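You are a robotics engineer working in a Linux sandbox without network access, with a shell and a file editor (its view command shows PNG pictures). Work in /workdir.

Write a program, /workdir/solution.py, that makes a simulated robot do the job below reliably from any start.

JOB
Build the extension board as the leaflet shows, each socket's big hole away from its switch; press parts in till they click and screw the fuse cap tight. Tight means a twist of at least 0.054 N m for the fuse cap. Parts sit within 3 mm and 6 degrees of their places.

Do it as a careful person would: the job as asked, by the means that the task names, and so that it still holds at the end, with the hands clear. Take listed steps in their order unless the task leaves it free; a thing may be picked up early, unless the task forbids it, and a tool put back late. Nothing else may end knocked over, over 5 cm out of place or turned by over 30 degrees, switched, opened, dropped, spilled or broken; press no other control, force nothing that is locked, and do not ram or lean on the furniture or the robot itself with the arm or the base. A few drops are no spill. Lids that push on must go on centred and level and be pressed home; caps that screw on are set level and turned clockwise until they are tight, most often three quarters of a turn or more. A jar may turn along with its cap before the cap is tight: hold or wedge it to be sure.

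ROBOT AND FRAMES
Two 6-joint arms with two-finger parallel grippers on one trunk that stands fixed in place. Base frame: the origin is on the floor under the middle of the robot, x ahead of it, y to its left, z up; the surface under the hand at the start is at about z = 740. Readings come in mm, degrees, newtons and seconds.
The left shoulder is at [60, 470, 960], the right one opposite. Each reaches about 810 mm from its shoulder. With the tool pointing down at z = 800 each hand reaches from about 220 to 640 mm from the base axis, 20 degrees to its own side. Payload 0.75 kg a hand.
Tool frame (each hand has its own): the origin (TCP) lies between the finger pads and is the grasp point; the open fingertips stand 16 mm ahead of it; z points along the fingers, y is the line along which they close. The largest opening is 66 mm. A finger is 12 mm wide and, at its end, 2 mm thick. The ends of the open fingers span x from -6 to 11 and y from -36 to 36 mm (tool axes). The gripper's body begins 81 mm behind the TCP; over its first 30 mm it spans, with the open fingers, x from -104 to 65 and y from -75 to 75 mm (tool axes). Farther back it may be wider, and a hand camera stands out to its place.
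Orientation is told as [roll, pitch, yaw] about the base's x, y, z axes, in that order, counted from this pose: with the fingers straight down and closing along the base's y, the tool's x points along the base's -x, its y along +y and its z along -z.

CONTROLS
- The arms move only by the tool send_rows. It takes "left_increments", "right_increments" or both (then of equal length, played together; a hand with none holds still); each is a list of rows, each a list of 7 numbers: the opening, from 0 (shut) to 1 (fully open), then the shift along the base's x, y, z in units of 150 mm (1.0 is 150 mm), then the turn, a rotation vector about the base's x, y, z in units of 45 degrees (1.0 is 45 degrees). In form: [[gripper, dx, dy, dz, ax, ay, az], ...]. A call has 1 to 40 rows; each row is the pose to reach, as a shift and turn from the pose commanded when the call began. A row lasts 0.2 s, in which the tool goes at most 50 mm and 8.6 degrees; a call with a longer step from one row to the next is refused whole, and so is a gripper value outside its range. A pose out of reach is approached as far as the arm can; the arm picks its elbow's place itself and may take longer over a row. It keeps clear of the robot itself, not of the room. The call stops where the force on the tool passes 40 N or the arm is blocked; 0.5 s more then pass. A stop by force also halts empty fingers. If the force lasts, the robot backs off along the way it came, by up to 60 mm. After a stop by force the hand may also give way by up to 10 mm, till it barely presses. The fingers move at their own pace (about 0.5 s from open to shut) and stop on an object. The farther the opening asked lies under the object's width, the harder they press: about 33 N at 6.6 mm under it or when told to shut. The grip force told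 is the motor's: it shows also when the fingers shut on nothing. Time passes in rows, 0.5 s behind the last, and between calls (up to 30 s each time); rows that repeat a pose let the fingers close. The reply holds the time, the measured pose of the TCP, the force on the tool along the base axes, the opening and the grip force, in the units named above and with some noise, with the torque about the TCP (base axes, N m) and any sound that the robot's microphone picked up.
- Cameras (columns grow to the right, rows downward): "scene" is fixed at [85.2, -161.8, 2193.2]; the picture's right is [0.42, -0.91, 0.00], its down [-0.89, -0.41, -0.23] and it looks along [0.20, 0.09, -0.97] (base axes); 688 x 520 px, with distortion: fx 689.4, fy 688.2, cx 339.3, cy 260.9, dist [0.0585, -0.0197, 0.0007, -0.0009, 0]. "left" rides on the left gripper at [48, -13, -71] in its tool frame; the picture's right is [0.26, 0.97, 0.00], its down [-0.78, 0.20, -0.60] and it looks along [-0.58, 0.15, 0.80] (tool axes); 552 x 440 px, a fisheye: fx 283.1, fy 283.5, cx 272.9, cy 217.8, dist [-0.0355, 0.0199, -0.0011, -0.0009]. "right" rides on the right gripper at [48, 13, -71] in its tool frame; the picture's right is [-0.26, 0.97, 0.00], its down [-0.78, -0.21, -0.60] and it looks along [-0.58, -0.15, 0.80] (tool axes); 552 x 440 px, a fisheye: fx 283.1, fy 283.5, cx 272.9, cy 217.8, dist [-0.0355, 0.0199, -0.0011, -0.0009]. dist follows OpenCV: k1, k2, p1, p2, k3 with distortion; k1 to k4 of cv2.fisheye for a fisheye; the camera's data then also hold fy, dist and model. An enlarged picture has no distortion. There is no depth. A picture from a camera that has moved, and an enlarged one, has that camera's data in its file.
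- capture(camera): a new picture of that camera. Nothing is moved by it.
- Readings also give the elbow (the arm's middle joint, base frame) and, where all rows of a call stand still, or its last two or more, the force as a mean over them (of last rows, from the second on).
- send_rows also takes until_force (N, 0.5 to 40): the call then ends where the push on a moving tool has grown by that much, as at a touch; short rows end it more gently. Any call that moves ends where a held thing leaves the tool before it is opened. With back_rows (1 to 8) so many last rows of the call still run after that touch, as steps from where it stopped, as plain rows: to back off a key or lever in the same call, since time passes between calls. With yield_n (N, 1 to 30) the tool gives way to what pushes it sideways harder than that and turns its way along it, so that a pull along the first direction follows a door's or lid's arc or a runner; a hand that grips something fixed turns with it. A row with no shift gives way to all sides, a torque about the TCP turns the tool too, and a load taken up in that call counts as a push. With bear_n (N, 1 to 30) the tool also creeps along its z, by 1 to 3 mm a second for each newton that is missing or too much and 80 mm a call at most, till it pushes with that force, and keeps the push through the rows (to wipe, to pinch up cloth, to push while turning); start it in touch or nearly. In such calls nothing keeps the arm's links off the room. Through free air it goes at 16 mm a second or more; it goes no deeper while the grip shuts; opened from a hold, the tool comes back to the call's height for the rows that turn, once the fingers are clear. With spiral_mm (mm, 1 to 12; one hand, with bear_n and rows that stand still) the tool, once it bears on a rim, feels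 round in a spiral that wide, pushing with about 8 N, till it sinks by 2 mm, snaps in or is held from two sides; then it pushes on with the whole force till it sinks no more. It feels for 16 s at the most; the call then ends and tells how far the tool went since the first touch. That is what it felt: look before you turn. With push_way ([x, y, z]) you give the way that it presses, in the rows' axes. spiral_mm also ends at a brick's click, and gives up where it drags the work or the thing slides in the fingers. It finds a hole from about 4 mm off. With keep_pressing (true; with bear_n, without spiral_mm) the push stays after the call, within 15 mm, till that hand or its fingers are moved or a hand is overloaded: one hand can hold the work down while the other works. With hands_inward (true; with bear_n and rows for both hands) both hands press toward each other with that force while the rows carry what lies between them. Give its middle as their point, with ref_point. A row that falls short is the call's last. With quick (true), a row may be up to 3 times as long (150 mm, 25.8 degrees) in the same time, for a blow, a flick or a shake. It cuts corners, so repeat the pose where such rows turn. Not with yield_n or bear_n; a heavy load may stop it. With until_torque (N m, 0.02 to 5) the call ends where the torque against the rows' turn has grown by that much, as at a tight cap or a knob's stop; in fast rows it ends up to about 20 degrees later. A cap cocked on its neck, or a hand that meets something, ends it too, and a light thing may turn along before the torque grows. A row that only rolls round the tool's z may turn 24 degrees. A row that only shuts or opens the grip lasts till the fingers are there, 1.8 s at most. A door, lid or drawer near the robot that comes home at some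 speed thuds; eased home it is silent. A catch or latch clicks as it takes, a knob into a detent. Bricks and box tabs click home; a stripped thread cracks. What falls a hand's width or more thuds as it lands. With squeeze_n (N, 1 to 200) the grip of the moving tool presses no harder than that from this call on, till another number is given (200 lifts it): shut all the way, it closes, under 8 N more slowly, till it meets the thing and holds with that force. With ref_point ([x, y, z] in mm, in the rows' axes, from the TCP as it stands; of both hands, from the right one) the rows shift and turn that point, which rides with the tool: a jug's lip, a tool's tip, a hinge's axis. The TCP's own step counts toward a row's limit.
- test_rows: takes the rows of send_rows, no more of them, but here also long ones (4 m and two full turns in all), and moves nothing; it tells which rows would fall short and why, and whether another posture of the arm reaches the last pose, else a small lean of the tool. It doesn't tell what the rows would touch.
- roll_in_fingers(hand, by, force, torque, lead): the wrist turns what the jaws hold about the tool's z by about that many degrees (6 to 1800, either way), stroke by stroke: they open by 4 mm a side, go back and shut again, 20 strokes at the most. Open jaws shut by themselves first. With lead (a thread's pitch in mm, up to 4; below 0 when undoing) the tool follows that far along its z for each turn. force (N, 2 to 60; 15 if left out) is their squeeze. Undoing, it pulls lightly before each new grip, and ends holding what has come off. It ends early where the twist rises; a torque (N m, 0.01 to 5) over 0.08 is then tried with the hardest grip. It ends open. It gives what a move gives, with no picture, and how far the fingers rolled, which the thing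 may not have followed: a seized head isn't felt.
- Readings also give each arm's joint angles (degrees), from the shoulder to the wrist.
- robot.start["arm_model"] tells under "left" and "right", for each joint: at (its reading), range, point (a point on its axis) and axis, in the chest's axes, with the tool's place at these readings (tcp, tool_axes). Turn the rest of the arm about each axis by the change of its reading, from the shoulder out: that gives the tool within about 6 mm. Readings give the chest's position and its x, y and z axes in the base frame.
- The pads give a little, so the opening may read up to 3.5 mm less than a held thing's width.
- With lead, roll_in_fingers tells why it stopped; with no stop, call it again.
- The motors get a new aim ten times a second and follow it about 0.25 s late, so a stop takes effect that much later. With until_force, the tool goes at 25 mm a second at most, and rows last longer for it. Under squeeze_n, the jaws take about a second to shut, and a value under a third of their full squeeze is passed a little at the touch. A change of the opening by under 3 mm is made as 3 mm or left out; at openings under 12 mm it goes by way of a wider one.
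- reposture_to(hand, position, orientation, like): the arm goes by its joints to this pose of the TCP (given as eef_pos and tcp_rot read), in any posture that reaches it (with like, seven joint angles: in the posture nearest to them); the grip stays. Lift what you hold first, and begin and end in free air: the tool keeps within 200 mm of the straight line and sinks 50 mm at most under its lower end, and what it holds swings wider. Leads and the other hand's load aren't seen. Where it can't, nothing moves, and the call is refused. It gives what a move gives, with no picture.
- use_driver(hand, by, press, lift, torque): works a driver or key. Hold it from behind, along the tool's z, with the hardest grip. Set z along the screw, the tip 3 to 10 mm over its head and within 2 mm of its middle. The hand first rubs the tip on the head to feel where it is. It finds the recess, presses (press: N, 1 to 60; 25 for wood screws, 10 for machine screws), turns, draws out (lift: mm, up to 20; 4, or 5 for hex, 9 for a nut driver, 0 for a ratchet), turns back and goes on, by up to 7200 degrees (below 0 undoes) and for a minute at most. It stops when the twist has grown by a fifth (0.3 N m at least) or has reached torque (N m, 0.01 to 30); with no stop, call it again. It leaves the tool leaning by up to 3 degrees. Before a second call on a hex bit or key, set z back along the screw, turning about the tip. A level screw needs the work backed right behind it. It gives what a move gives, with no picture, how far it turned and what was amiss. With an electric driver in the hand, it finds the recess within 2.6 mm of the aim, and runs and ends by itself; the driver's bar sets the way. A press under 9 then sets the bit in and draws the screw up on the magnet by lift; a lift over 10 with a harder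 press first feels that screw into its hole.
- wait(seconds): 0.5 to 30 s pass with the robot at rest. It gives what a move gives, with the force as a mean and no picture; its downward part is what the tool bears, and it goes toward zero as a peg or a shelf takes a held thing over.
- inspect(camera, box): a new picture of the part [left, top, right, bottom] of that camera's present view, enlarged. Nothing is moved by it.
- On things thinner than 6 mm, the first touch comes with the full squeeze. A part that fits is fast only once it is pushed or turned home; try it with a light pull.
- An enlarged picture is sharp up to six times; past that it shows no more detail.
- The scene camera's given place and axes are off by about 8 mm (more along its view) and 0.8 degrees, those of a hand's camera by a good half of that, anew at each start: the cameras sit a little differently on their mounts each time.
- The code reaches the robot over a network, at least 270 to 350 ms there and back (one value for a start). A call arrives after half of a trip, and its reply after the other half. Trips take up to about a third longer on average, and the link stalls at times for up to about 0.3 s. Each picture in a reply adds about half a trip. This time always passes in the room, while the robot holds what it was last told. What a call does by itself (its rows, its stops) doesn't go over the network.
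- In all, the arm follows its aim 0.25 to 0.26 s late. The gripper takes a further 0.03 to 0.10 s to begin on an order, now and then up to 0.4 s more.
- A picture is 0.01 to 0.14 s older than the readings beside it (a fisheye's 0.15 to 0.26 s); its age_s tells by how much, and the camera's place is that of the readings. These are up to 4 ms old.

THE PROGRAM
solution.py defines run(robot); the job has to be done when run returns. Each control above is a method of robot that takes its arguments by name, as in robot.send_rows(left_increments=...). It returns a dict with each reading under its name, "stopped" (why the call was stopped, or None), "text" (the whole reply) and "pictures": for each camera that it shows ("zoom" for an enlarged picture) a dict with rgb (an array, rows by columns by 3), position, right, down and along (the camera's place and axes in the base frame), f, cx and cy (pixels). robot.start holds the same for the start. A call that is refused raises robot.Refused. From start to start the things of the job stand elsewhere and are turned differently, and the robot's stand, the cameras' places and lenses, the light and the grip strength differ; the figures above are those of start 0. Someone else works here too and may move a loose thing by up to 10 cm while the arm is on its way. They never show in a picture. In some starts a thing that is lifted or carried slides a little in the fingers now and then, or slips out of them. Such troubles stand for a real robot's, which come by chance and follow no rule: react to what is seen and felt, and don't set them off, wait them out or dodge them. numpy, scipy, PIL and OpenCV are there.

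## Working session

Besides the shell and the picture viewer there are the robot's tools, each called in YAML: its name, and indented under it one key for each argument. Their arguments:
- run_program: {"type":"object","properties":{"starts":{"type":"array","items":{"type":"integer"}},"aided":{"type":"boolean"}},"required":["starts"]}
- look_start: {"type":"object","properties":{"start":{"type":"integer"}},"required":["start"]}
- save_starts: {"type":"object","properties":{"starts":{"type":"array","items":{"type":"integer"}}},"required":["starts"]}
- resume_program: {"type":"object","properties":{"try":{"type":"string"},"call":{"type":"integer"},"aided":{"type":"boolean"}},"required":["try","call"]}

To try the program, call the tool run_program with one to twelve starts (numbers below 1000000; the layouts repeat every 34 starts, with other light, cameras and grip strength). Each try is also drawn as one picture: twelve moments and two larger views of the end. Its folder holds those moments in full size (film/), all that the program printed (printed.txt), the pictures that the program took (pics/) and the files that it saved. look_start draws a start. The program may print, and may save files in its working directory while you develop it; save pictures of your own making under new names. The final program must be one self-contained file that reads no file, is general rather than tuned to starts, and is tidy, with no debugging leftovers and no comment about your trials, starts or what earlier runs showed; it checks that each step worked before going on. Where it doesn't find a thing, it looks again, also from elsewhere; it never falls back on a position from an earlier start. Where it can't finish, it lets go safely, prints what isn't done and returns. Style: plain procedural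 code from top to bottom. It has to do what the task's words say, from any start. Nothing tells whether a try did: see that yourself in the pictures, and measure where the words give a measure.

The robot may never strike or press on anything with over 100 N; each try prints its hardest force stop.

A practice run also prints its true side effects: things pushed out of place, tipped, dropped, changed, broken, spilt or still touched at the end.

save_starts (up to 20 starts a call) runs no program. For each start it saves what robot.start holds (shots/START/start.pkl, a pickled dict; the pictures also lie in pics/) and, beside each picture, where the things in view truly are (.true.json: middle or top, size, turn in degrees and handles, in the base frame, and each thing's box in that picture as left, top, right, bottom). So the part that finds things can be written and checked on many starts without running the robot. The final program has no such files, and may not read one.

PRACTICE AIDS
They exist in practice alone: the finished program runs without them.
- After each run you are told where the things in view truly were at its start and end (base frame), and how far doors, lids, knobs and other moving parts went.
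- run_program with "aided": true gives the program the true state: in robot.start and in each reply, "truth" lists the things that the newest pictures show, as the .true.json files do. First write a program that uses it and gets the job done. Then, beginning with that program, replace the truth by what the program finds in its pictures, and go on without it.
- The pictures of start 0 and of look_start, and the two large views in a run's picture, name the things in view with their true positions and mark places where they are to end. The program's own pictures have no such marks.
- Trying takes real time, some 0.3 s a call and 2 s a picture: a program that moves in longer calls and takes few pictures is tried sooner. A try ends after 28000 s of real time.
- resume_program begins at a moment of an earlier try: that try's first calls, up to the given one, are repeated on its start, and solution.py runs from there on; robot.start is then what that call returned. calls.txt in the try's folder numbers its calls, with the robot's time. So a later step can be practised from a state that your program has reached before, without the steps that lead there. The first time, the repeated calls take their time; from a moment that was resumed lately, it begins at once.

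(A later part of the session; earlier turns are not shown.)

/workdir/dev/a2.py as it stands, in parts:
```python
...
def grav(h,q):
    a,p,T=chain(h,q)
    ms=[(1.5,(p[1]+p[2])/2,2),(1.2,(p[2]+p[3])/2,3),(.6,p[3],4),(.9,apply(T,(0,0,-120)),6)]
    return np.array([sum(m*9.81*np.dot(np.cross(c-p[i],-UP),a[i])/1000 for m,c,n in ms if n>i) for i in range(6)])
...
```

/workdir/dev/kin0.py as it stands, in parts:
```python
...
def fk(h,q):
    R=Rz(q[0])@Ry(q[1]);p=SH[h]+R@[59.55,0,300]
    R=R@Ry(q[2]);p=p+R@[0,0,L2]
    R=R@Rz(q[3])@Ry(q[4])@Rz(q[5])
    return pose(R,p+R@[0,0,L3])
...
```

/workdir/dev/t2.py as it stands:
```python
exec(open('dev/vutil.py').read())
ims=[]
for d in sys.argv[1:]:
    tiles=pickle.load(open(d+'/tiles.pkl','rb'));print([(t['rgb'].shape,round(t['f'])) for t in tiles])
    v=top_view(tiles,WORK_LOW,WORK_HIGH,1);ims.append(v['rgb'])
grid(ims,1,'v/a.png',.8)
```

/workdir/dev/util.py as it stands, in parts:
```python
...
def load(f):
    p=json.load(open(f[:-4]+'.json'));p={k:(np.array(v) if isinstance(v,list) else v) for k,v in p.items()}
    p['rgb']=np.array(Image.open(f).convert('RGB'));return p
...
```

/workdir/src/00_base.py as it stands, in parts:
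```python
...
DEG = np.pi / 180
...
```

View /workdir/v/a.png

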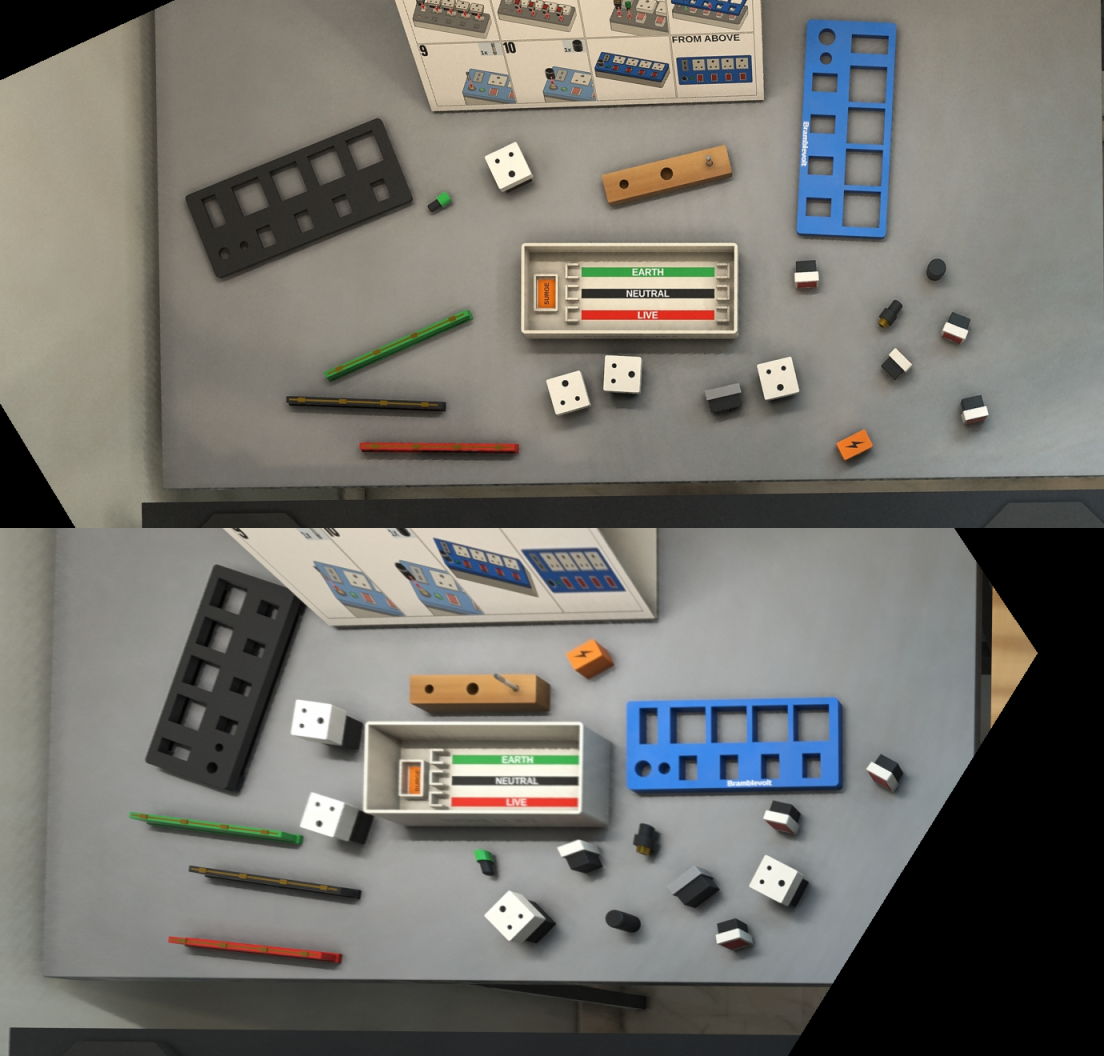

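run_program:
  starts: [1,4,8,9,11,14,24,25,31,32]

```text
start 1: the program ran to its end; ended at 69 s after 26 calls; force stops 0; side effects: none; picture: runs/011_start1/film.png
truly, at the start (base frame, mm): board shell middle [385.0, 230.0, 757.0], turned -90.0 degrees; earth rail middle [551.0, 478.0, 748.0], turned -101.0 degrees; neutral rail middle [327.0, 499.0, 748.0], turned -90.0 degrees; live rail middle [262.0, 538.0, 748.0], turned 89.0 degrees; cartridge fuse middle [491.0, 177.0, 760.0], turned -86.0 degrees; surge guard middle [273.0, 113.0, 748.0], turned -87.0 degrees; grid frame middle [445.0, 535.0, 746.0], turned -90.0 degrees; socket module middle [240.0, 386.0, 754.0], turned 95.0 degrees; switch module middle [234.0, 60.0, 751.0], turned 85.0 degrees; socket module middle [269.0, 275.0, 754.0], turned 29.0 degrees; switch module middle [488.0, 84.0, 751.0], turned 138.0 degrees; socket module middle [274.0, 171.0, 754.0], turned -104.0 degrees; switch module middle [334.0, -262.0, 751.0], turned 88.0 degrees; socket module middle [314.0, 7.0, 754.0], turned -5.0 degrees; switch module middle [355.0, -198.0, 751.0], turned -18.0 degrees; charging module middle [250.0, -77.0, 751.0], turned -134.0 degrees
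truly, at the end (base frame, mm): board shell middle [385.0, 230.0, 757.0], turned -90.0 degrees; earth rail middle [551.0, 478.0, 748.0], turned -101.0 degrees; neutral rail middle [327.0, 499.0, 748.0], turned -90.0 degrees; live rail middle [262.0, 538.0, 748.0], turned 89.0 degrees; cartridge fuse middle [491.0, 177.0, 760.0], turned -86.0 degrees; surge guard middle [273.0, 113.0, 748.0], turned -87.0 degrees; grid frame middle [445.0, 535.0, 746.0], turned -90.0 degrees; socket module middle [240.0, 386.0, 754.0], turned 95.0 degrees; switch module middle [234.0, 60.0, 751.0], turned 85.0 degrees; socket module middle [269.0, 275.0, 754.0], turned 29.0 degrees; switch module middle [488.0, 84.0, 751.0], turned 138.0 degrees; socket module middle [274.0, 171.0, 754.0], turned -104.0 degrees; switch module middle [334.0, -262.0, 751.0], turned 88.0 degrees; socket module middle [314.0, 7.0, 754.0], turned -5.0 degrees; switch module middle [355.0, -198.0, 751.0], turned -18.0 degrees; charging module middle [250.0, -77.0, 751.0], turned -134.0 degrees
None 2.5 [31.0, 233.9, 1006.2]
None 5.5 [30.4, -234.4, 1006.9]

start 4: the program ran to its end; ended at 66 s after 26 calls; force stops 0; side effects: none; picture: runs/011_start4/film.png
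truly, at the start (base frame, mm): board shell middle [431.0, 94.0, 757.0], turned -88.0 degrees; earth rail middle [388.0, 455.0, 748.0], turned 94.0 degrees; neutral rail middle [319.0, 372.0, 748.0], turned 78.0 degrees; live rail middle [251.0, 344.0, 748.0], turned -93.0 degrees; surge guard middle [337.0, -188.0, 748.0], turned 140.0 degrees; grid frame middle [502.0, 407.0, 746.0], turned -95.0 degrees; socket module middle [308.0, 0.0, 754.0], turned -20.0 degrees; switch module middle [432.0, -372.0, 751.0], turned 17.0 degrees; socket module middle [254.0, 163.0, 754.0], turned -102.0 degrees; switch module middle [440.0, -209.0, 751.0], turned -31.0 degrees; socket module middle [487.0, -107.0, 754.0], turned 86.0 degrees; switch module middle [340.0, -346.0, 751.0], turned -19.0 degrees; socket module middle [268.0, -77.0, 754.0], turned 37.0 degrees; switch module middle [274.0, -268.0, 751.0], turned -23.0 degrees; charging module middle [302.0, 93.0, 751.0], turned -173.0 degrees; pilot lamp middle [560.0, -31.0, 747.0], turned -113.0 degrees
truly, at the end (base frame, mm): board shell middle [431.0, 94.0, 757.0], turned -88.0 degrees; earth rail middle [388.0, 455.0, 748.0], turned 94.0 degrees; neutral rail middle [319.0, 372.0, 748.0], turned 78.0 degrees; live rail middle [251.0, 344.0, 748.0], turned -93.0 degrees; surge guard middle [337.0, -188.0, 748.0], turned 140.0 degrees; grid frame middle [502.0, 407.0, 746.0], turned -95.0 degrees; socket module middle [308.0, 0.0, 754.0], turned -20.0 degrees; switch module middle [432.0, -372.0, 751.0], turned 17.0 degrees; socket module middle [254.0, 163.0, 754.0], turned -102.0 degrees; switch module middle [440.0, -209.0, 751.0], turned -31.0 degrees; socket module middle [487.0, -107.0, 754.0],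 turned 86.0 degrees; switch module middle [340.0, -346.0, 751.0], turned -19.0 degrees; socket module middle [268.0, -77.0, 754.0], turned 37.0 degrees; switch module middle [274.0, -268.0, 751.0], turned -23.0 degrees; charging module middle [302.0, 93.0, 751.0], turned -173.0 degrees; pilot lamp middle [560.0, -31.0, 747.0], turned -113.0 degrees
None 2.3 [30.8, 235.3, 1006.1]
None 4.4 [30.0, -235.5, 1006.9]

start 8: the program ran to its end; ended at 77 s after 27 calls; force stops 0; side effects: none; picture: runs/011_start8/film.png
truly, at the start (base frame, mm): board shell middle [449.0, 159.0, 757.0], turned 87.0 degrees; earth rail middle [355.0, 379.0, 748.0], turned 86.0 degrees; neutral rail middle [309.0, 444.0, 748.0], turned -89.0 degrees; live rail middle [248.0, 433.0, 748.0], turned -89.0 degrees; cartridge fuse middle [569.0, 101.0, 760.0], turned -107.0 degrees; surge guard middle [387.0, -276.0, 748.0], turned -150.0 degrees; grid frame middle [651.0, 450.0, 746.0], turned -17.0 degrees; socket module middle [262.0, 228.0, 754.0], turned -89.0 degrees; switch module middle [492.0, -36.0, 751.0], turned -130.0 degrees; socket module middle [333.0, 137.0, 754.0], turned -76.0 degrees; switch module middle [274.0, -316.0, 751.0], turned -89.0 degrees; socket module middle [609.0, -23.0, 754.0], turned -5.0 degrees; switch module middle [546.0, -102.0, 751.0], turned -86.0 degrees; socket module middle [324.0, -7.0, 754.0], turned 46.0 degrees; switch module middle [310.0, -181.0, 751.0], turned 55.0 degrees; charging module middle [278.0, -109.0, 751.0], turned 170.0 degrees
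truly, at the end (base frame, mm): board shell middle [449.0, 159.0, 757.0], turned 87.0 degrees; earth rail middle [355.0, 379.0, 748.0], turned 86.0 degrees; neutral rail middle [309.0, 444.0, 748.0], turned -89.0 degrees; live rail middle [248.0, 433.0, 748.0], turned -89.0 degrees; cartridge fuse middle [569.0, 101.0, 760.0], turned -107.0 degrees; surge guard middle [387.0, -276.0, 748.0], turned -150.0 degrees; grid frame middle [651.0, 450.0, 746.0], turned -17.0 degrees; socket module middle [262.0, 228.0, 754.0], turned -89.0 degrees; switch module middle [492.0, -36.0, 751.0], turned -130.0 degrees; socket module middle [333.0, 137.0, 754.0], turned -76.0 degrees; switch module middle [274.0, -316.0, 751.0], turned -89.0 degrees; socket module middle [609.0, -23.0, 754.0], turned -5.0 degrees; switch module middle [546.0, -102.0, 751.0], turned -86.0 degrees; socket module middle [324.0, -7.0, 754.0], turned 46.0 degrees; switch module middle [310.0, -181.0, 751.0], turned 55.0 degrees; charging module middle [278.0, -109.0, 751.0], turned 170.0 degrees
None 2.3 [30.1, 234.4, 1006.4]
None 4.3 [30.1, -234.4, 1006.9]

start 9: the program ran to its end; ended at 72 s after 26 calls; force stops 0; side effects: none; picture: runs/011_start9/film.png
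truly, at the start (base frame, mm): board shell middle [414.0, 37.0, 757.0], turned 78.0 degrees; earth rail middle [418.0, 374.0, 748.0], turned 86.0 degrees; neutral rail middle [315.0, 365.0, 748.0], turned -85.0 degrees; live rail middle [247.0, 372.0, 748.0], turned -82.0 degrees; cartridge fuse middle [553.0, -62.0, 760.0], turned -117.0 degrees; surge guard middle [293.0, -239.0, 748.0], turned 19.0 degrees; grid frame middle [585.0, 389.0, 746.0], turned 85.0 degrees; socket module middle [287.0, 196.0, 754.0], turned 6.0 degrees; switch module middle [280.0, -375.0, 751.0], turned 78.0 degrees; socket module middle [281.0, 106.0, 754.0], turned 30.0 degrees; switch module middle [384.0, -471.0, 751.0], turned 7.0 degrees; socket module middle [245.0, 12.0, 754.0], turned -82.0 degrees; switch module middle [340.0, -392.0, 751.0], turned -142.0 degrees; socket module middle [265.0, -106.0, 754.0], turned -86.0 degrees; switch module middle [357.0, -312.0, 751.0], turned -97.0 degrees; charging module middle [336.0, -147.0, 751.0], turned 44.0 degrees
truly, at the end (base frame, mm): board shell middle [414.0, 37.0, 757.0], turned 78.0 degrees; earth rail middle [418.0, 374.0, 748.0], turned 86.0 degrees; neutral rail middle [315.0, 365.0, 748.0], turned -85.0 degrees; live rail middle [247.0, 372.0, 748.0], turned -82.0 degrees; cartridge fuse middle [553.0, -62.0, 760.0], turned -117.0 degrees; surge guard middle [293.0, -239.0, 748.0], turned 19.0 degrees; grid frame middle [585.0, 389.0, 746.0], turned 85.0 degrees; socket module middle [287.0, 196.0, 754.0], turned 6.0 degrees; switch module middle [280.0, -375.0, 751.0], turned 78.0 degrees; socket module middle [281.0, 106.0, 754.0], turned 30.0 degrees; switch module middle [384.0, -471.0, 751.0], turned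 7.0 degrees; socket module middle [245.0, 12.0, 754.0], turned -82.0 degrees; switch module middle [340.0, -392.0, 751.0], turned -142.0 degrees; socket module middle [265.0, -106.0, 754.0], turned -86.0 degrees; switch module middle [357.0, -312.0, 751.0], turned -97.0 degrees; charging module middle [336.0, -147.0, 751.0], turned 44.0 degrees
None 2.3 [30.8, 234.8, 1006.2]
None 5.1 [30.1, -234.8, 1007.0]

start 11: the program ran to its end; ended at 69 s after 26 calls; force stops 0; side effects: none; picture: runs/011_start11/film.png
truly, at the start (base frame, mm): board shell middle [444.0, 120.0, 757.0], turned -89.0 degrees; earth rail middle [537.0, 340.0, 748.0], turned -162.0 degrees; neutral rail middle [316.0, 474.0, 748.0], turned -91.0 degrees; live rail middle [237.0, 361.0, 748.0], turned -97.0 degrees; cartridge fuse middle [547.0, 78.0, 760.0], turned -90.0 degrees; surge guard middle [314.0, -264.0, 748.0], turned 151.0 degrees; grid frame middle [493.0, 514.0, 746.0], turned -25.0 degrees; socket module middle [326.0, 266.0, 754.0], turned 167.0 degrees; switch module middle [247.0, -280.0, 751.0], turned 158.0 degrees; socket module middle [270.0, 157.0, 754.0], turned 114.0 degrees; switch module middle [385.0, -369.0, 751.0], turned -87.0 degrees; socket module middle [255.0, 45.0, 754.0], turned -116.0 degrees; switch module middle [379.0, -429.0, 751.0], turned 7.0 degrees; socket module middle [336.0, 41.0, 754.0], turned -46.0 degrees; switch module middle [250.0, -213.0, 751.0], turned 41.0 degrees; charging module middle [329.0, -177.0, 751.0], turned 61.0 degrees
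truly, at the end (base frame, mm): board shell middle [444.0, 120.0, 757.0], turned -89.0 degrees; earth rail middle [537.0, 340.0, 748.0], turned -162.0 degrees; neutral rail middle [316.0, 474.0, 748.0], turned -91.0 degrees; live rail middle [237.0, 361.0, 748.0], turned -97.0 degrees; surge guard middle [314.0, -264.0, 748.0], turned 151.0 degrees; grid frame middle [493.0, 514.0, 746.0], turned -25.0 degrees; socket module middle [326.0, 266.0, 754.0], turned 167.0 degrees; switch module middle [247.0, -280.0, 751.0], turned 158.0 degrees; socket module middle [270.0, 157.0, 754.0], turned 114.0 degrees; switch module middle [385.0, -369.0, 751.0], turned -87.0 degrees; socket module middle [255.0, 45.0, 754.0], turned -116.0 degrees; switch module middle [379.0, -429.0, 751.0], turned 7.0 degrees; socket module middle [336.0, 41.0, 754.0], turned -46.0 degrees; switch module middle [250.0, -213.0, 751.0], turned 41.0 degrees; charging module middle [329.0, -177.0, 751.0], turned 61.0 degrees; pilot lamp middle [598.0, -35.0, 747.0], turned 157.0 degrees
None 2.3 [30.4, 234.3, 1007.2]
None 4.7 [30.9, -235.3, 1006.1]

start 14: the program ran to its end; ended at 67 s after 26 calls; force stops 0; side effects: none; picture: runs/011_start14/film.png
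truly, at the start (base frame, mm): board shell middle [446.0, 128.0, 757.0], turned -89.0 degrees; earth rail middle [359.0, 372.0, 748.0], turned 93.0 degrees; neutral rail middle [314.0, 468.0, 748.0], turned -85.0 degrees; live rail middle [242.0, 437.0, 748.0], turned -98.0 degrees; surge guard middle [246.0, -164.0, 748.0], turned -166.0 degrees; grid frame middle [516.0, 466.0, 746.0], turned -82.0 degrees; socket module middle [299.0, 190.0, 754.0], turned -82.0 degrees; switch module middle [589.0, -25.0, 751.0], turned -96.0 degrees; socket module middle [613.0, 175.0, 754.0], turned 93.0 degrees; switch module middle [304.0, -170.0, 751.0], turned -177.0 degrees; socket module middle [344.0, -258.0, 754.0], turned -167.0 degrees; switch module middle [254.0, -242.0, 751.0], turned 5.0 degrees; socket module middle [253.0, -33.0, 754.0], turned -150.0 degrees; switch module middle [346.0, -96.0, 751.0], turned -15.0 degrees; charging module middle [286.0, 76.0, 751.0], turned -173.0 degrees; pilot lamp middle [414.0, 387.0, 747.0], turned -94.0 degrees
truly, at the end (base frame, mm): board shell middle [446.0, 128.0, 757.0], turned -89.0 degrees; earth rail middle [359.0, 372.0, 748.0], turned 93.0 degrees; neutral rail middle [314.0, 468.0, 748.0], turned -85.0 degrees; live rail middle [242.0, 437.0, 748.0], turned -98.0 degrees; cartridge fuse middle [545.0, 75.0, 760.0], turned -90.0 degrees; surge guard middle [246.0, -164.0, 748.0], turned -166.0 degrees; grid frame middle [516.0, 466.0, 746.0], turned -82.0 degrees; socket module middle [299.0, 190.0, 754.0], turned -82.0 degrees; switch module middle [589.0, -25.0, 751.0], turned -96.0 degrees; socket module middle [613.0, 175.0, 754.0], turned 93.0 degrees; switch module middle [304.0, -170.0, 751.0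], turned -177.0 degrees; socket module middle [344.0, -258.0, 754.0], turned -167.0 degrees; switch module middle [254.0, -242.0, 751.0], turned 5.0 degrees; socket module middle [253.0, -33.0, 754.0], turned -150.0 degrees; switch module middle [346.0, -96.0, 751.0], turned -15.0 degrees; charging module middle [286.0, 76.0, 751.0], turned -173.0 degrees
None 2.0 [30.9, 234.8, 1006.1]
None 4.3 [30.6, -234.3, 1007.1]

start 24: the program ran to its end; ended at 73 s after 26 calls; force stops 0; side effects: none; picture: runs/011_start24/film.png
truly, at the start (base frame, mm): board shell middle [461.0, 238.0, 757.0], turned 88.0 degrees; earth rail middle [435.0, 520.0, 748.0], turned -96.0 degrees; neutral rail middle [377.0, 536.0, 748.0], turned 78.0 degrees; live rail middle [280.0, 472.0, 748.0], turned -90.0 degrees; surge guard middle [284.0, -215.0, 748.0], turned 3.0 degrees; grid frame middle [703.0, 516.0, 746.0], turned -152.0 degrees; socket module middle [335.0, 159.0, 754.0], turned -13.0 degrees; switch module middle [594.0, -37.0, 751.0], turned 32.0 degrees; socket module middle [620.0, 318.0, 754.0], turned -19.0 degrees; switch module middle [517.0, -185.0, 751.0], turned 142.0 degrees; socket module middle [295.0, -48.0, 754.0], turned -83.0 degrees; switch module middle [358.0, -327.0, 751.0], turned -132.0 degrees; socket module middle [315.0, 79.0, 754.0], turned -170.0 degrees; switch module middle [461.0, -263.0, 751.0], turned -114.0 degrees; charging module middle [346.0, 22.0, 751.0], turned 83.0 degrees; pilot lamp middle [298.0, 258.0, 747.0], turned 131.0 degrees
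truly, at the end (base frame, mm): board shell middle [461.0, 238.0, 757.0], turned 88.0 degrees; earth rail middle [435.0, 520.0, 748.0], turned -96.0 degrees; neutral rail middle [377.0, 536.0, 748.0], turned 78.0 degrees; live rail middle [280.0, 472.0, 748.0], turned -90.0 degrees; surge guard middle [284.0, -215.0, 748.0], turned 3.0 degrees; grid frame middle [703.0, 516.0, 746.0], turned -152.0 degrees; socket module middle [335.0, 159.0, 754.0], turned -13.0 degrees; switch module middle [594.0, -37.0, 751.0], turned 32.0 degrees; socket module middle [620.0, 318.0, 754.0], turned -19.0 degrees; switch module middle [517.0, -185.0, 751.0], turned 142.0 degrees; socket module middle [295.0, -48.0, 754.0], turned -83.0 degrees; switch module middle [358.0, -327.0, 751.0], turned -132.0 degrees; socket module middle [315.0, 79.0, 754.0], turned -170.0 degrees; switch module middle [461.0, -263.0, 751.0], turned -114.0 degrees; charging module middle [346.0, 22.0, 751.0], turned 83.0 degrees; pilot lamp middle [298.0, 258.0, 747.0], turned 131.0 degrees
None 2.2 [30.7, 235.3, 1006.6]
None 4.6 [30.4, -235.0, 1006.8]

start 25: the program ran to its end; ended at 70 s after 26 calls; force stops 0; side effects: none; picture: runs/011_start25/film.png
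truly, at the start (base frame, mm): board shell middle [435.0, 180.0, 757.0], turned -90.0 degrees; earth rail middle [361.0, 487.0, 748.0], turned -89.0 degrees; neutral rail middle [312.0, 405.0, 748.0], turned -90.0 degrees; live rail middle [261.0, 490.0, 748.0], turned -98.0 degrees; cartridge fuse middle [572.0, 163.0, 760.0], turned -102.0 degrees; surge guard middle [368.0, -69.0, 748.0], turned 167.0 degrees; grid frame middle [478.0, 509.0, 746.0], turned -97.0 degrees; socket module middle [241.0, 339.0, 754.0], turned -7.0 degrees; switch module middle [328.0, 163.0, 751.0], turned 21.0 degrees; socket module middle [263.0, 235.0, 754.0], turned 129.0 degrees; switch module middle [253.0, -309.0, 751.0], turned 163.0 degrees; socket module middle [323.0, 69.0, 754.0], turned -89.0 degrees; switch module middle [285.0, -236.0, 751.0], turned -32.0 degrees; socket module middle [293.0, -9.0, 754.0], turned 129.0 degrees; switch module middle [336.0, -340.0, 751.0], turned 73.0 degrees; charging module middle [347.0, -240.0, 751.0], turned -48.0 degrees
truly, at the end (base frame, mm): board shell middle [435.0, 180.0, 757.0], turned -90.0 degrees; earth rail middle [361.0, 487.0, 748.0], turned -89.0 degrees; neutral rail middle [312.0, 405.0, 748.0], turned -90.0 degrees; live rail middle [261.0, 490.0, 748.0], turned -98.0 degrees; cartridge fuse middle [572.0, 163.0, 760.0], turned -102.0 degrees; surge guard middle [368.0, -69.0, 748.0], turned 167.0 degrees; grid frame middle [478.0, 509.0, 746.0], turned -97.0 degrees; socket module middle [241.0, 339.0, 754.0], turned -7.0 degrees; switch module middle [328.0, 163.0, 751.0], turned 21.0 degrees; socket module middle [263.0, 235.0, 754.0], turned 129.0 degrees; switch module middle [253.0, -309.0, 751.0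], turned 163.0 degrees; socket module middle [323.0, 69.0, 754.0], turned -89.0 degrees; switch module middle [285.0, -236.0, 751.0], turned -32.0 degrees; socket module middle [293.0, -9.0, 754.0], turned 129.0 degrees; switch module middle [336.0, -340.0, 751.0], turned 73.0 degrees; charging module middle [347.0, -240.0, 751.0], turned -48.0 degrees
None 2.6 [31.0, 233.6, 1006.3]
None 4.8 [30.8, -235.0, 1006.4]

start 31: the program ran to its end; ended at 68 s after 26 calls; force stops 0; side effects: none; picture: runs/011_start31/film.png
truly, at the start (base frame, mm): board shell middle [435.0, 180.0, 757.0], turned -90.0 degrees; earth rail middle [370.0, 490.0, 748.0], turned -90.0 degrees; neutral rail middle [332.0, 452.0, 748.0], turned -92.0 degrees; live rail middle [295.0, 545.0, 748.0], turned 87.0 degrees; cartridge fuse middle [538.0, 69.0, 760.0], turned -89.0 degrees; surge guard middle [381.0, -132.0, 748.0], turned 17.0 degrees; grid frame middle [467.0, 482.0, 746.0], turned -90.0 degrees; socket module middle [278.0, 391.0, 754.0], turned 94.0 degrees; switch module middle [350.0, 10.0, 751.0], turned -62.0 degrees; socket module middle [331.0, 296.0, 754.0], turned 169.0 degrees; switch module middle [364.0, -285.0, 751.0], turned 70.0 degrees; socket module middle [315.0, 139.0, 754.0], turned -111.0 degrees; switch module middle [520.0, -41.0, 751.0], turned 172.0 degrees; socket module middle [262.0, 49.0, 754.0], turned -80.0 degrees; switch module middle [455.0, -67.0, 751.0], turned 90.0 degrees; charging module middle [284.0, -91.0, 751.0], turned -136.0 degrees
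truly, at the end (base frame, mm): board shell middle [435.0, 180.0, 757.0], turned -90.0 degrees; earth rail middle [370.0, 490.0, 748.0], turned -90.0 degrees; neutral rail middle [332.0, 452.0, 748.0], turned -92.0 degrees; live rail middle [295.0, 545.0, 748.0], turned 87.0 degrees; cartridge fuse middle [538.0, 69.0, 760.0], turned -89.0 degrees; surge guard middle [381.0, -132.0, 748.0], turned 17.0 degrees; grid frame middle [467.0, 482.0, 746.0], turned -90.0 degrees; socket module middle [278.0, 391.0, 754.0], turned 94.0 degrees; switch module middle [350.0, 10.0, 751.0], turned -62.0 degrees; socket module middle [331.0, 296.0, 754.0], turned 169.0 degrees; switch module middle [364.0, -285.0, 751.0], turned 70.0 degrees; socket module middle [315.0, 139.0, 754.0], turned -111.0 degrees; switch module middle [520.0, -41.0, 751.0], turned 172.0 degrees; socket module middle [262.0, 49.0, 754.0], turned -80.0 degrees; switch module middle [455.0, -67.0, 751.0], turned 90.0 degrees; charging module middle [284.0, -91.0, 751.0], turned -136.0 degrees
None 2.1 [30.6, 234.4, 1006.9]
None 4.2 [30.5, -234.8, 1007.0]

start 32: the program ran to its end; ended at 79 s after 27 calls; force stops 0; side effects: none; picture: runs/011_start32/film.png
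truly, at the start (base frame, mm): board shell middle [435.0, 30.0, 757.0], turned -90.0 degrees; earth rail middle [386.0, 294.0, 748.0], turned 96.0 degrees; neutral rail middle [342.0, 337.0, 748.0], turned -93.0 degrees; live rail middle [254.0, 340.0, 748.0], turned -105.0 degrees; cartridge fuse middle [539.0, -72.0, 760.0], turned -90.0 degrees; surge guard middle [406.0, -309.0, 748.0], turned 0.0 degrees; grid frame middle [519.0, 366.0, 746.0], turned 83.0 degrees; socket module middle [308.0, 191.0, 754.0], turned -63.0 degrees; switch module middle [327.0, -239.0, 751.0], turned -41.0 degrees; socket module middle [254.0, 33.0, 754.0], turned -73.0 degrees; switch module middle [242.0, -327.0, 751.0], turned -13.0 degrees; socket module middle [317.0, -47.0, 754.0], turned -79.0 degrees; switch module middle [325.0, -356.0, 751.0], turned -86.0 degrees; socket module middle [330.0, 72.0, 754.0], turned -29.0 degrees; switch module middle [242.0, -453.0, 751.0], turned 22.0 degrees; charging module middle [382.0, -154.0, 751.0], turned -34.0 degrees
truly, at the end (base frame, mm): board shell middle [435.0, 30.0, 757.0], turned -90.0 degrees; earth rail middle [386.0, 294.0, 748.0], turned 96.0 degrees; neutral rail middle [342.0, 337.0, 748.0], turned -93.0 degrees; live rail middle [254.0, 340.0, 748.0], turned -105.0 degrees; cartridge fuse middle [539.0, -72.0, 760.0], turned -90.0 degrees; surge guard middle [406.0, -309.0, 748.0], turned 0.0 degrees; grid frame middle [519.0, 366.0, 746.0], turned 83.0 degrees; socket module middle [308.0, 191.0, 754.0], turned -63.0 degrees; switch module middle [327.0, -239.0, 751.0], turned -41.0 degrees; socket module middle [254.0, 33.0, 754.0], turned -73.0 degrees; switch module middle [242.0, -327.0, 751.0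], turned -13.0 degrees; socket module middle [317.0, -47.0, 754.0], turned -79.0 degrees; switch module middle [325.0, -356.0, 751.0], turned -86.0 degrees; socket module middle [330.0, 72.0, 754.0], turned -29.0 degrees; switch module middle [242.0, -453.0, 751.0], turned 22.0 degrees; charging module middle [382.0, -154.0, 751.0], turned -34.0 degrees
None 2.5 [30.2, 234.3, 1006.9]
None 4.7 [30.9, -234.7, 1006.5]
```

```bash
cd /workdir; sed -i "s/;print(\[(t.*$//; s/grid(ims,1,'v\/a.png',.8)/grid(ims,3,'v\/a.png',.45)/" dev/t2.py; python3 dev/t2.py runs/011_start{1,4,8,9,11,14,24,25,31,32}
cat > dev/a8.py <<'EOF'
exec(open('dev/a2.py').read().split("if __name__")[0])
R=[]
for f in glob.glob('runs/01[01]*/rec.pkl'):
    rec=pickle.load(open(f,'rb'))
    for a,b in zip(rec[::2],rec[1::2]):
        h,q,d=a[:3];e1=q-a[3];e2=q-b[3]
        R.append((q,(e1+e2)/2,(e1-e2)/2*d,grav(h,q),f))
Q,C,B,G=(np.array([r[k] for r in R]) for k in range(4))
print('centre',C.mean(0),C.std(0),'\nband',B.mean(0),B.std(0))
s2=np.sin(Q[:,1]*DEG);s3=np.sin((Q[:,1]+Q[:,2])*DEG);tz=np.array([K.fk('left',q)[:3,2] for q in Q]);rad=tz[:,0]*np.cos(Q[:,0]*DEG)+tz[:,1]*np.sin(Q[:,0]*DEG)
for i in range(6):
  for nm,Y in (('c',C),('b',B)):
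    X=np.c_[np.ones(len(Q)),np.sin((Q[:,1]+11)*DEG),s3,rad] if i in(0,1,2) else np.c_[np.ones(len(Q)),G[:,i] if nm=='c' else abs(G[:,i])]
    k=np.linalg.lstsq(X,Y[:,i],rcond=None)[0];print(i+1,nm,k,'res',np.std(Y[:,i]-X@k).round(2))
for f in sorted({r[4] for r in R}):
    m=[r[4]==f for r in R];print(f[9:17],'c2',C[m,1],'b2',B[m,1],'q2',Q[m,1].round())
EOF
python3 dev/a8.py
```

```text
centre [ 0.01 -0.86 -0.42 -0.05 -0.04  0.03] [0.07 0.3  0.12 0.19 0.13 0.21] 
band [0.15 0.65 0.36 0.17 0.21 0.09] [0.09 0.2  0.16 0.16 0.16 0.22]
1 c [-0.12 -0.05  0.18  0.01] res 0.07
1 b [ 0.55  0.11 -0.49 -0.09] res 0.09
2 c [-0.03 -0.84 -0.62 -0.07] res 0.08
2 b [0.15 0.49 0.38 0.06] res 0.1
3 c [-0.15 -0.06 -0.25 -0.13] res 0.12
3 b [ 0.91  0.   -0.64 -0.02] res 0.15
4 c [-0.03 -0.62] res 0.16
4 b [0.17 0.04] res 0.16
5 c [-0.02 -0.28] res 0.13
5 b [0.19 0.11] res 0.16
6 c [ 0.03 -0.  ] res 0.21
6 b [0.09 0.  ] res 0.22
start0/r c2 [-1.19 -0.42 -0.8  -1.15 -0.83 -0.98] b2 [1.01 0.43 0.76 0.73 0.54 0.71] q2 [ 34. -12.   5.  24.  12.  19.]
start17/ c2 [-1.04 -0.98 -1.26 -1.71 -0.51 -1.05] b2 [0.8  0.52 0.7  1.26 0.5  0.72] q2 [ 25.   9.  36.  56. -10.  27.]
start1/r c2 [-0.72 -0.52 -0.37 -0.67 -0.98 -0.27] b2 [0.7  0.38 0.46 0.45 0.91 0.43] q2 [ -0. -18. -16.   4.  19. -24.]
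start11/ c2 [-0.73 -0.6  -1.36 -0.58 -0.67 -0.96] b2 [0.53 0.64 0.96 0.47 0.58 0.85] q2 [-4.  2. 41. -9. -1. 27.]
start14/ c2 [-1.49 -0.69 -0.56 -1.29 -0.18 -1.04] b2 [0.92 0.55 0.61 1.   0.45 0.82] q2 [ 44.  -2. -15.  34. -29.  22.]
start24/ c2 [-0.95 -0.85 -0.8  -1.06 -1.04 -1.12] b2 [0.59 0.73 0.76 0.8  0.7  0.79] q2 [15. 18.  9. 28. 16. 23.]
start25/ c2 [-1.05 -0.71 -0.65 -0.58 -0.99 -0.87] b2 [0.83 0.62 0.55 0.35 0.78 0.61] q2 [ 25.   2.   2. -16.  18.   7.]
start31/ c2 [-0.96 -0.45 -0.92 -0.9  -0.75 -0.87] b2 [0.71 0.26 0.56 0.61 0.67 0.65] q2 [ 15. -17.  19.  10.  11.  15.]
start32/ c2 [-0.45 -0.71 -0.54 -0.56 -0.78 -0.62] b2 [0.42 0.56 0.45 0.52 0.65 0.35] q2 [-17.   2. -11.  -5.   4. -14.]
start4/r c2 [-0.88 -0.87 -1.   -0.84 -1.01 -1.41] b2 [0.68 0.77 0.62 0.5  0.56 1.06] q2 [11. 13. 13.  8.  8. 51.]
start8/r c2 [-0.77 -0.75 -1.14 -1.3  -1.42 -0.9 ] b2 [0.44 0.54 1.06 0.84 0.92 0.59] q2 [ 5. -2. 34. 43. 48. 14.]
start9/r c2 [-0.51 -0.77 -1.16 -0.4  -0.75 -1.22] b2 [0.24 0.72 0.77 0.5  0.56 0.79] q2 [-22.   6.  27. -10.   5.  56.]
```

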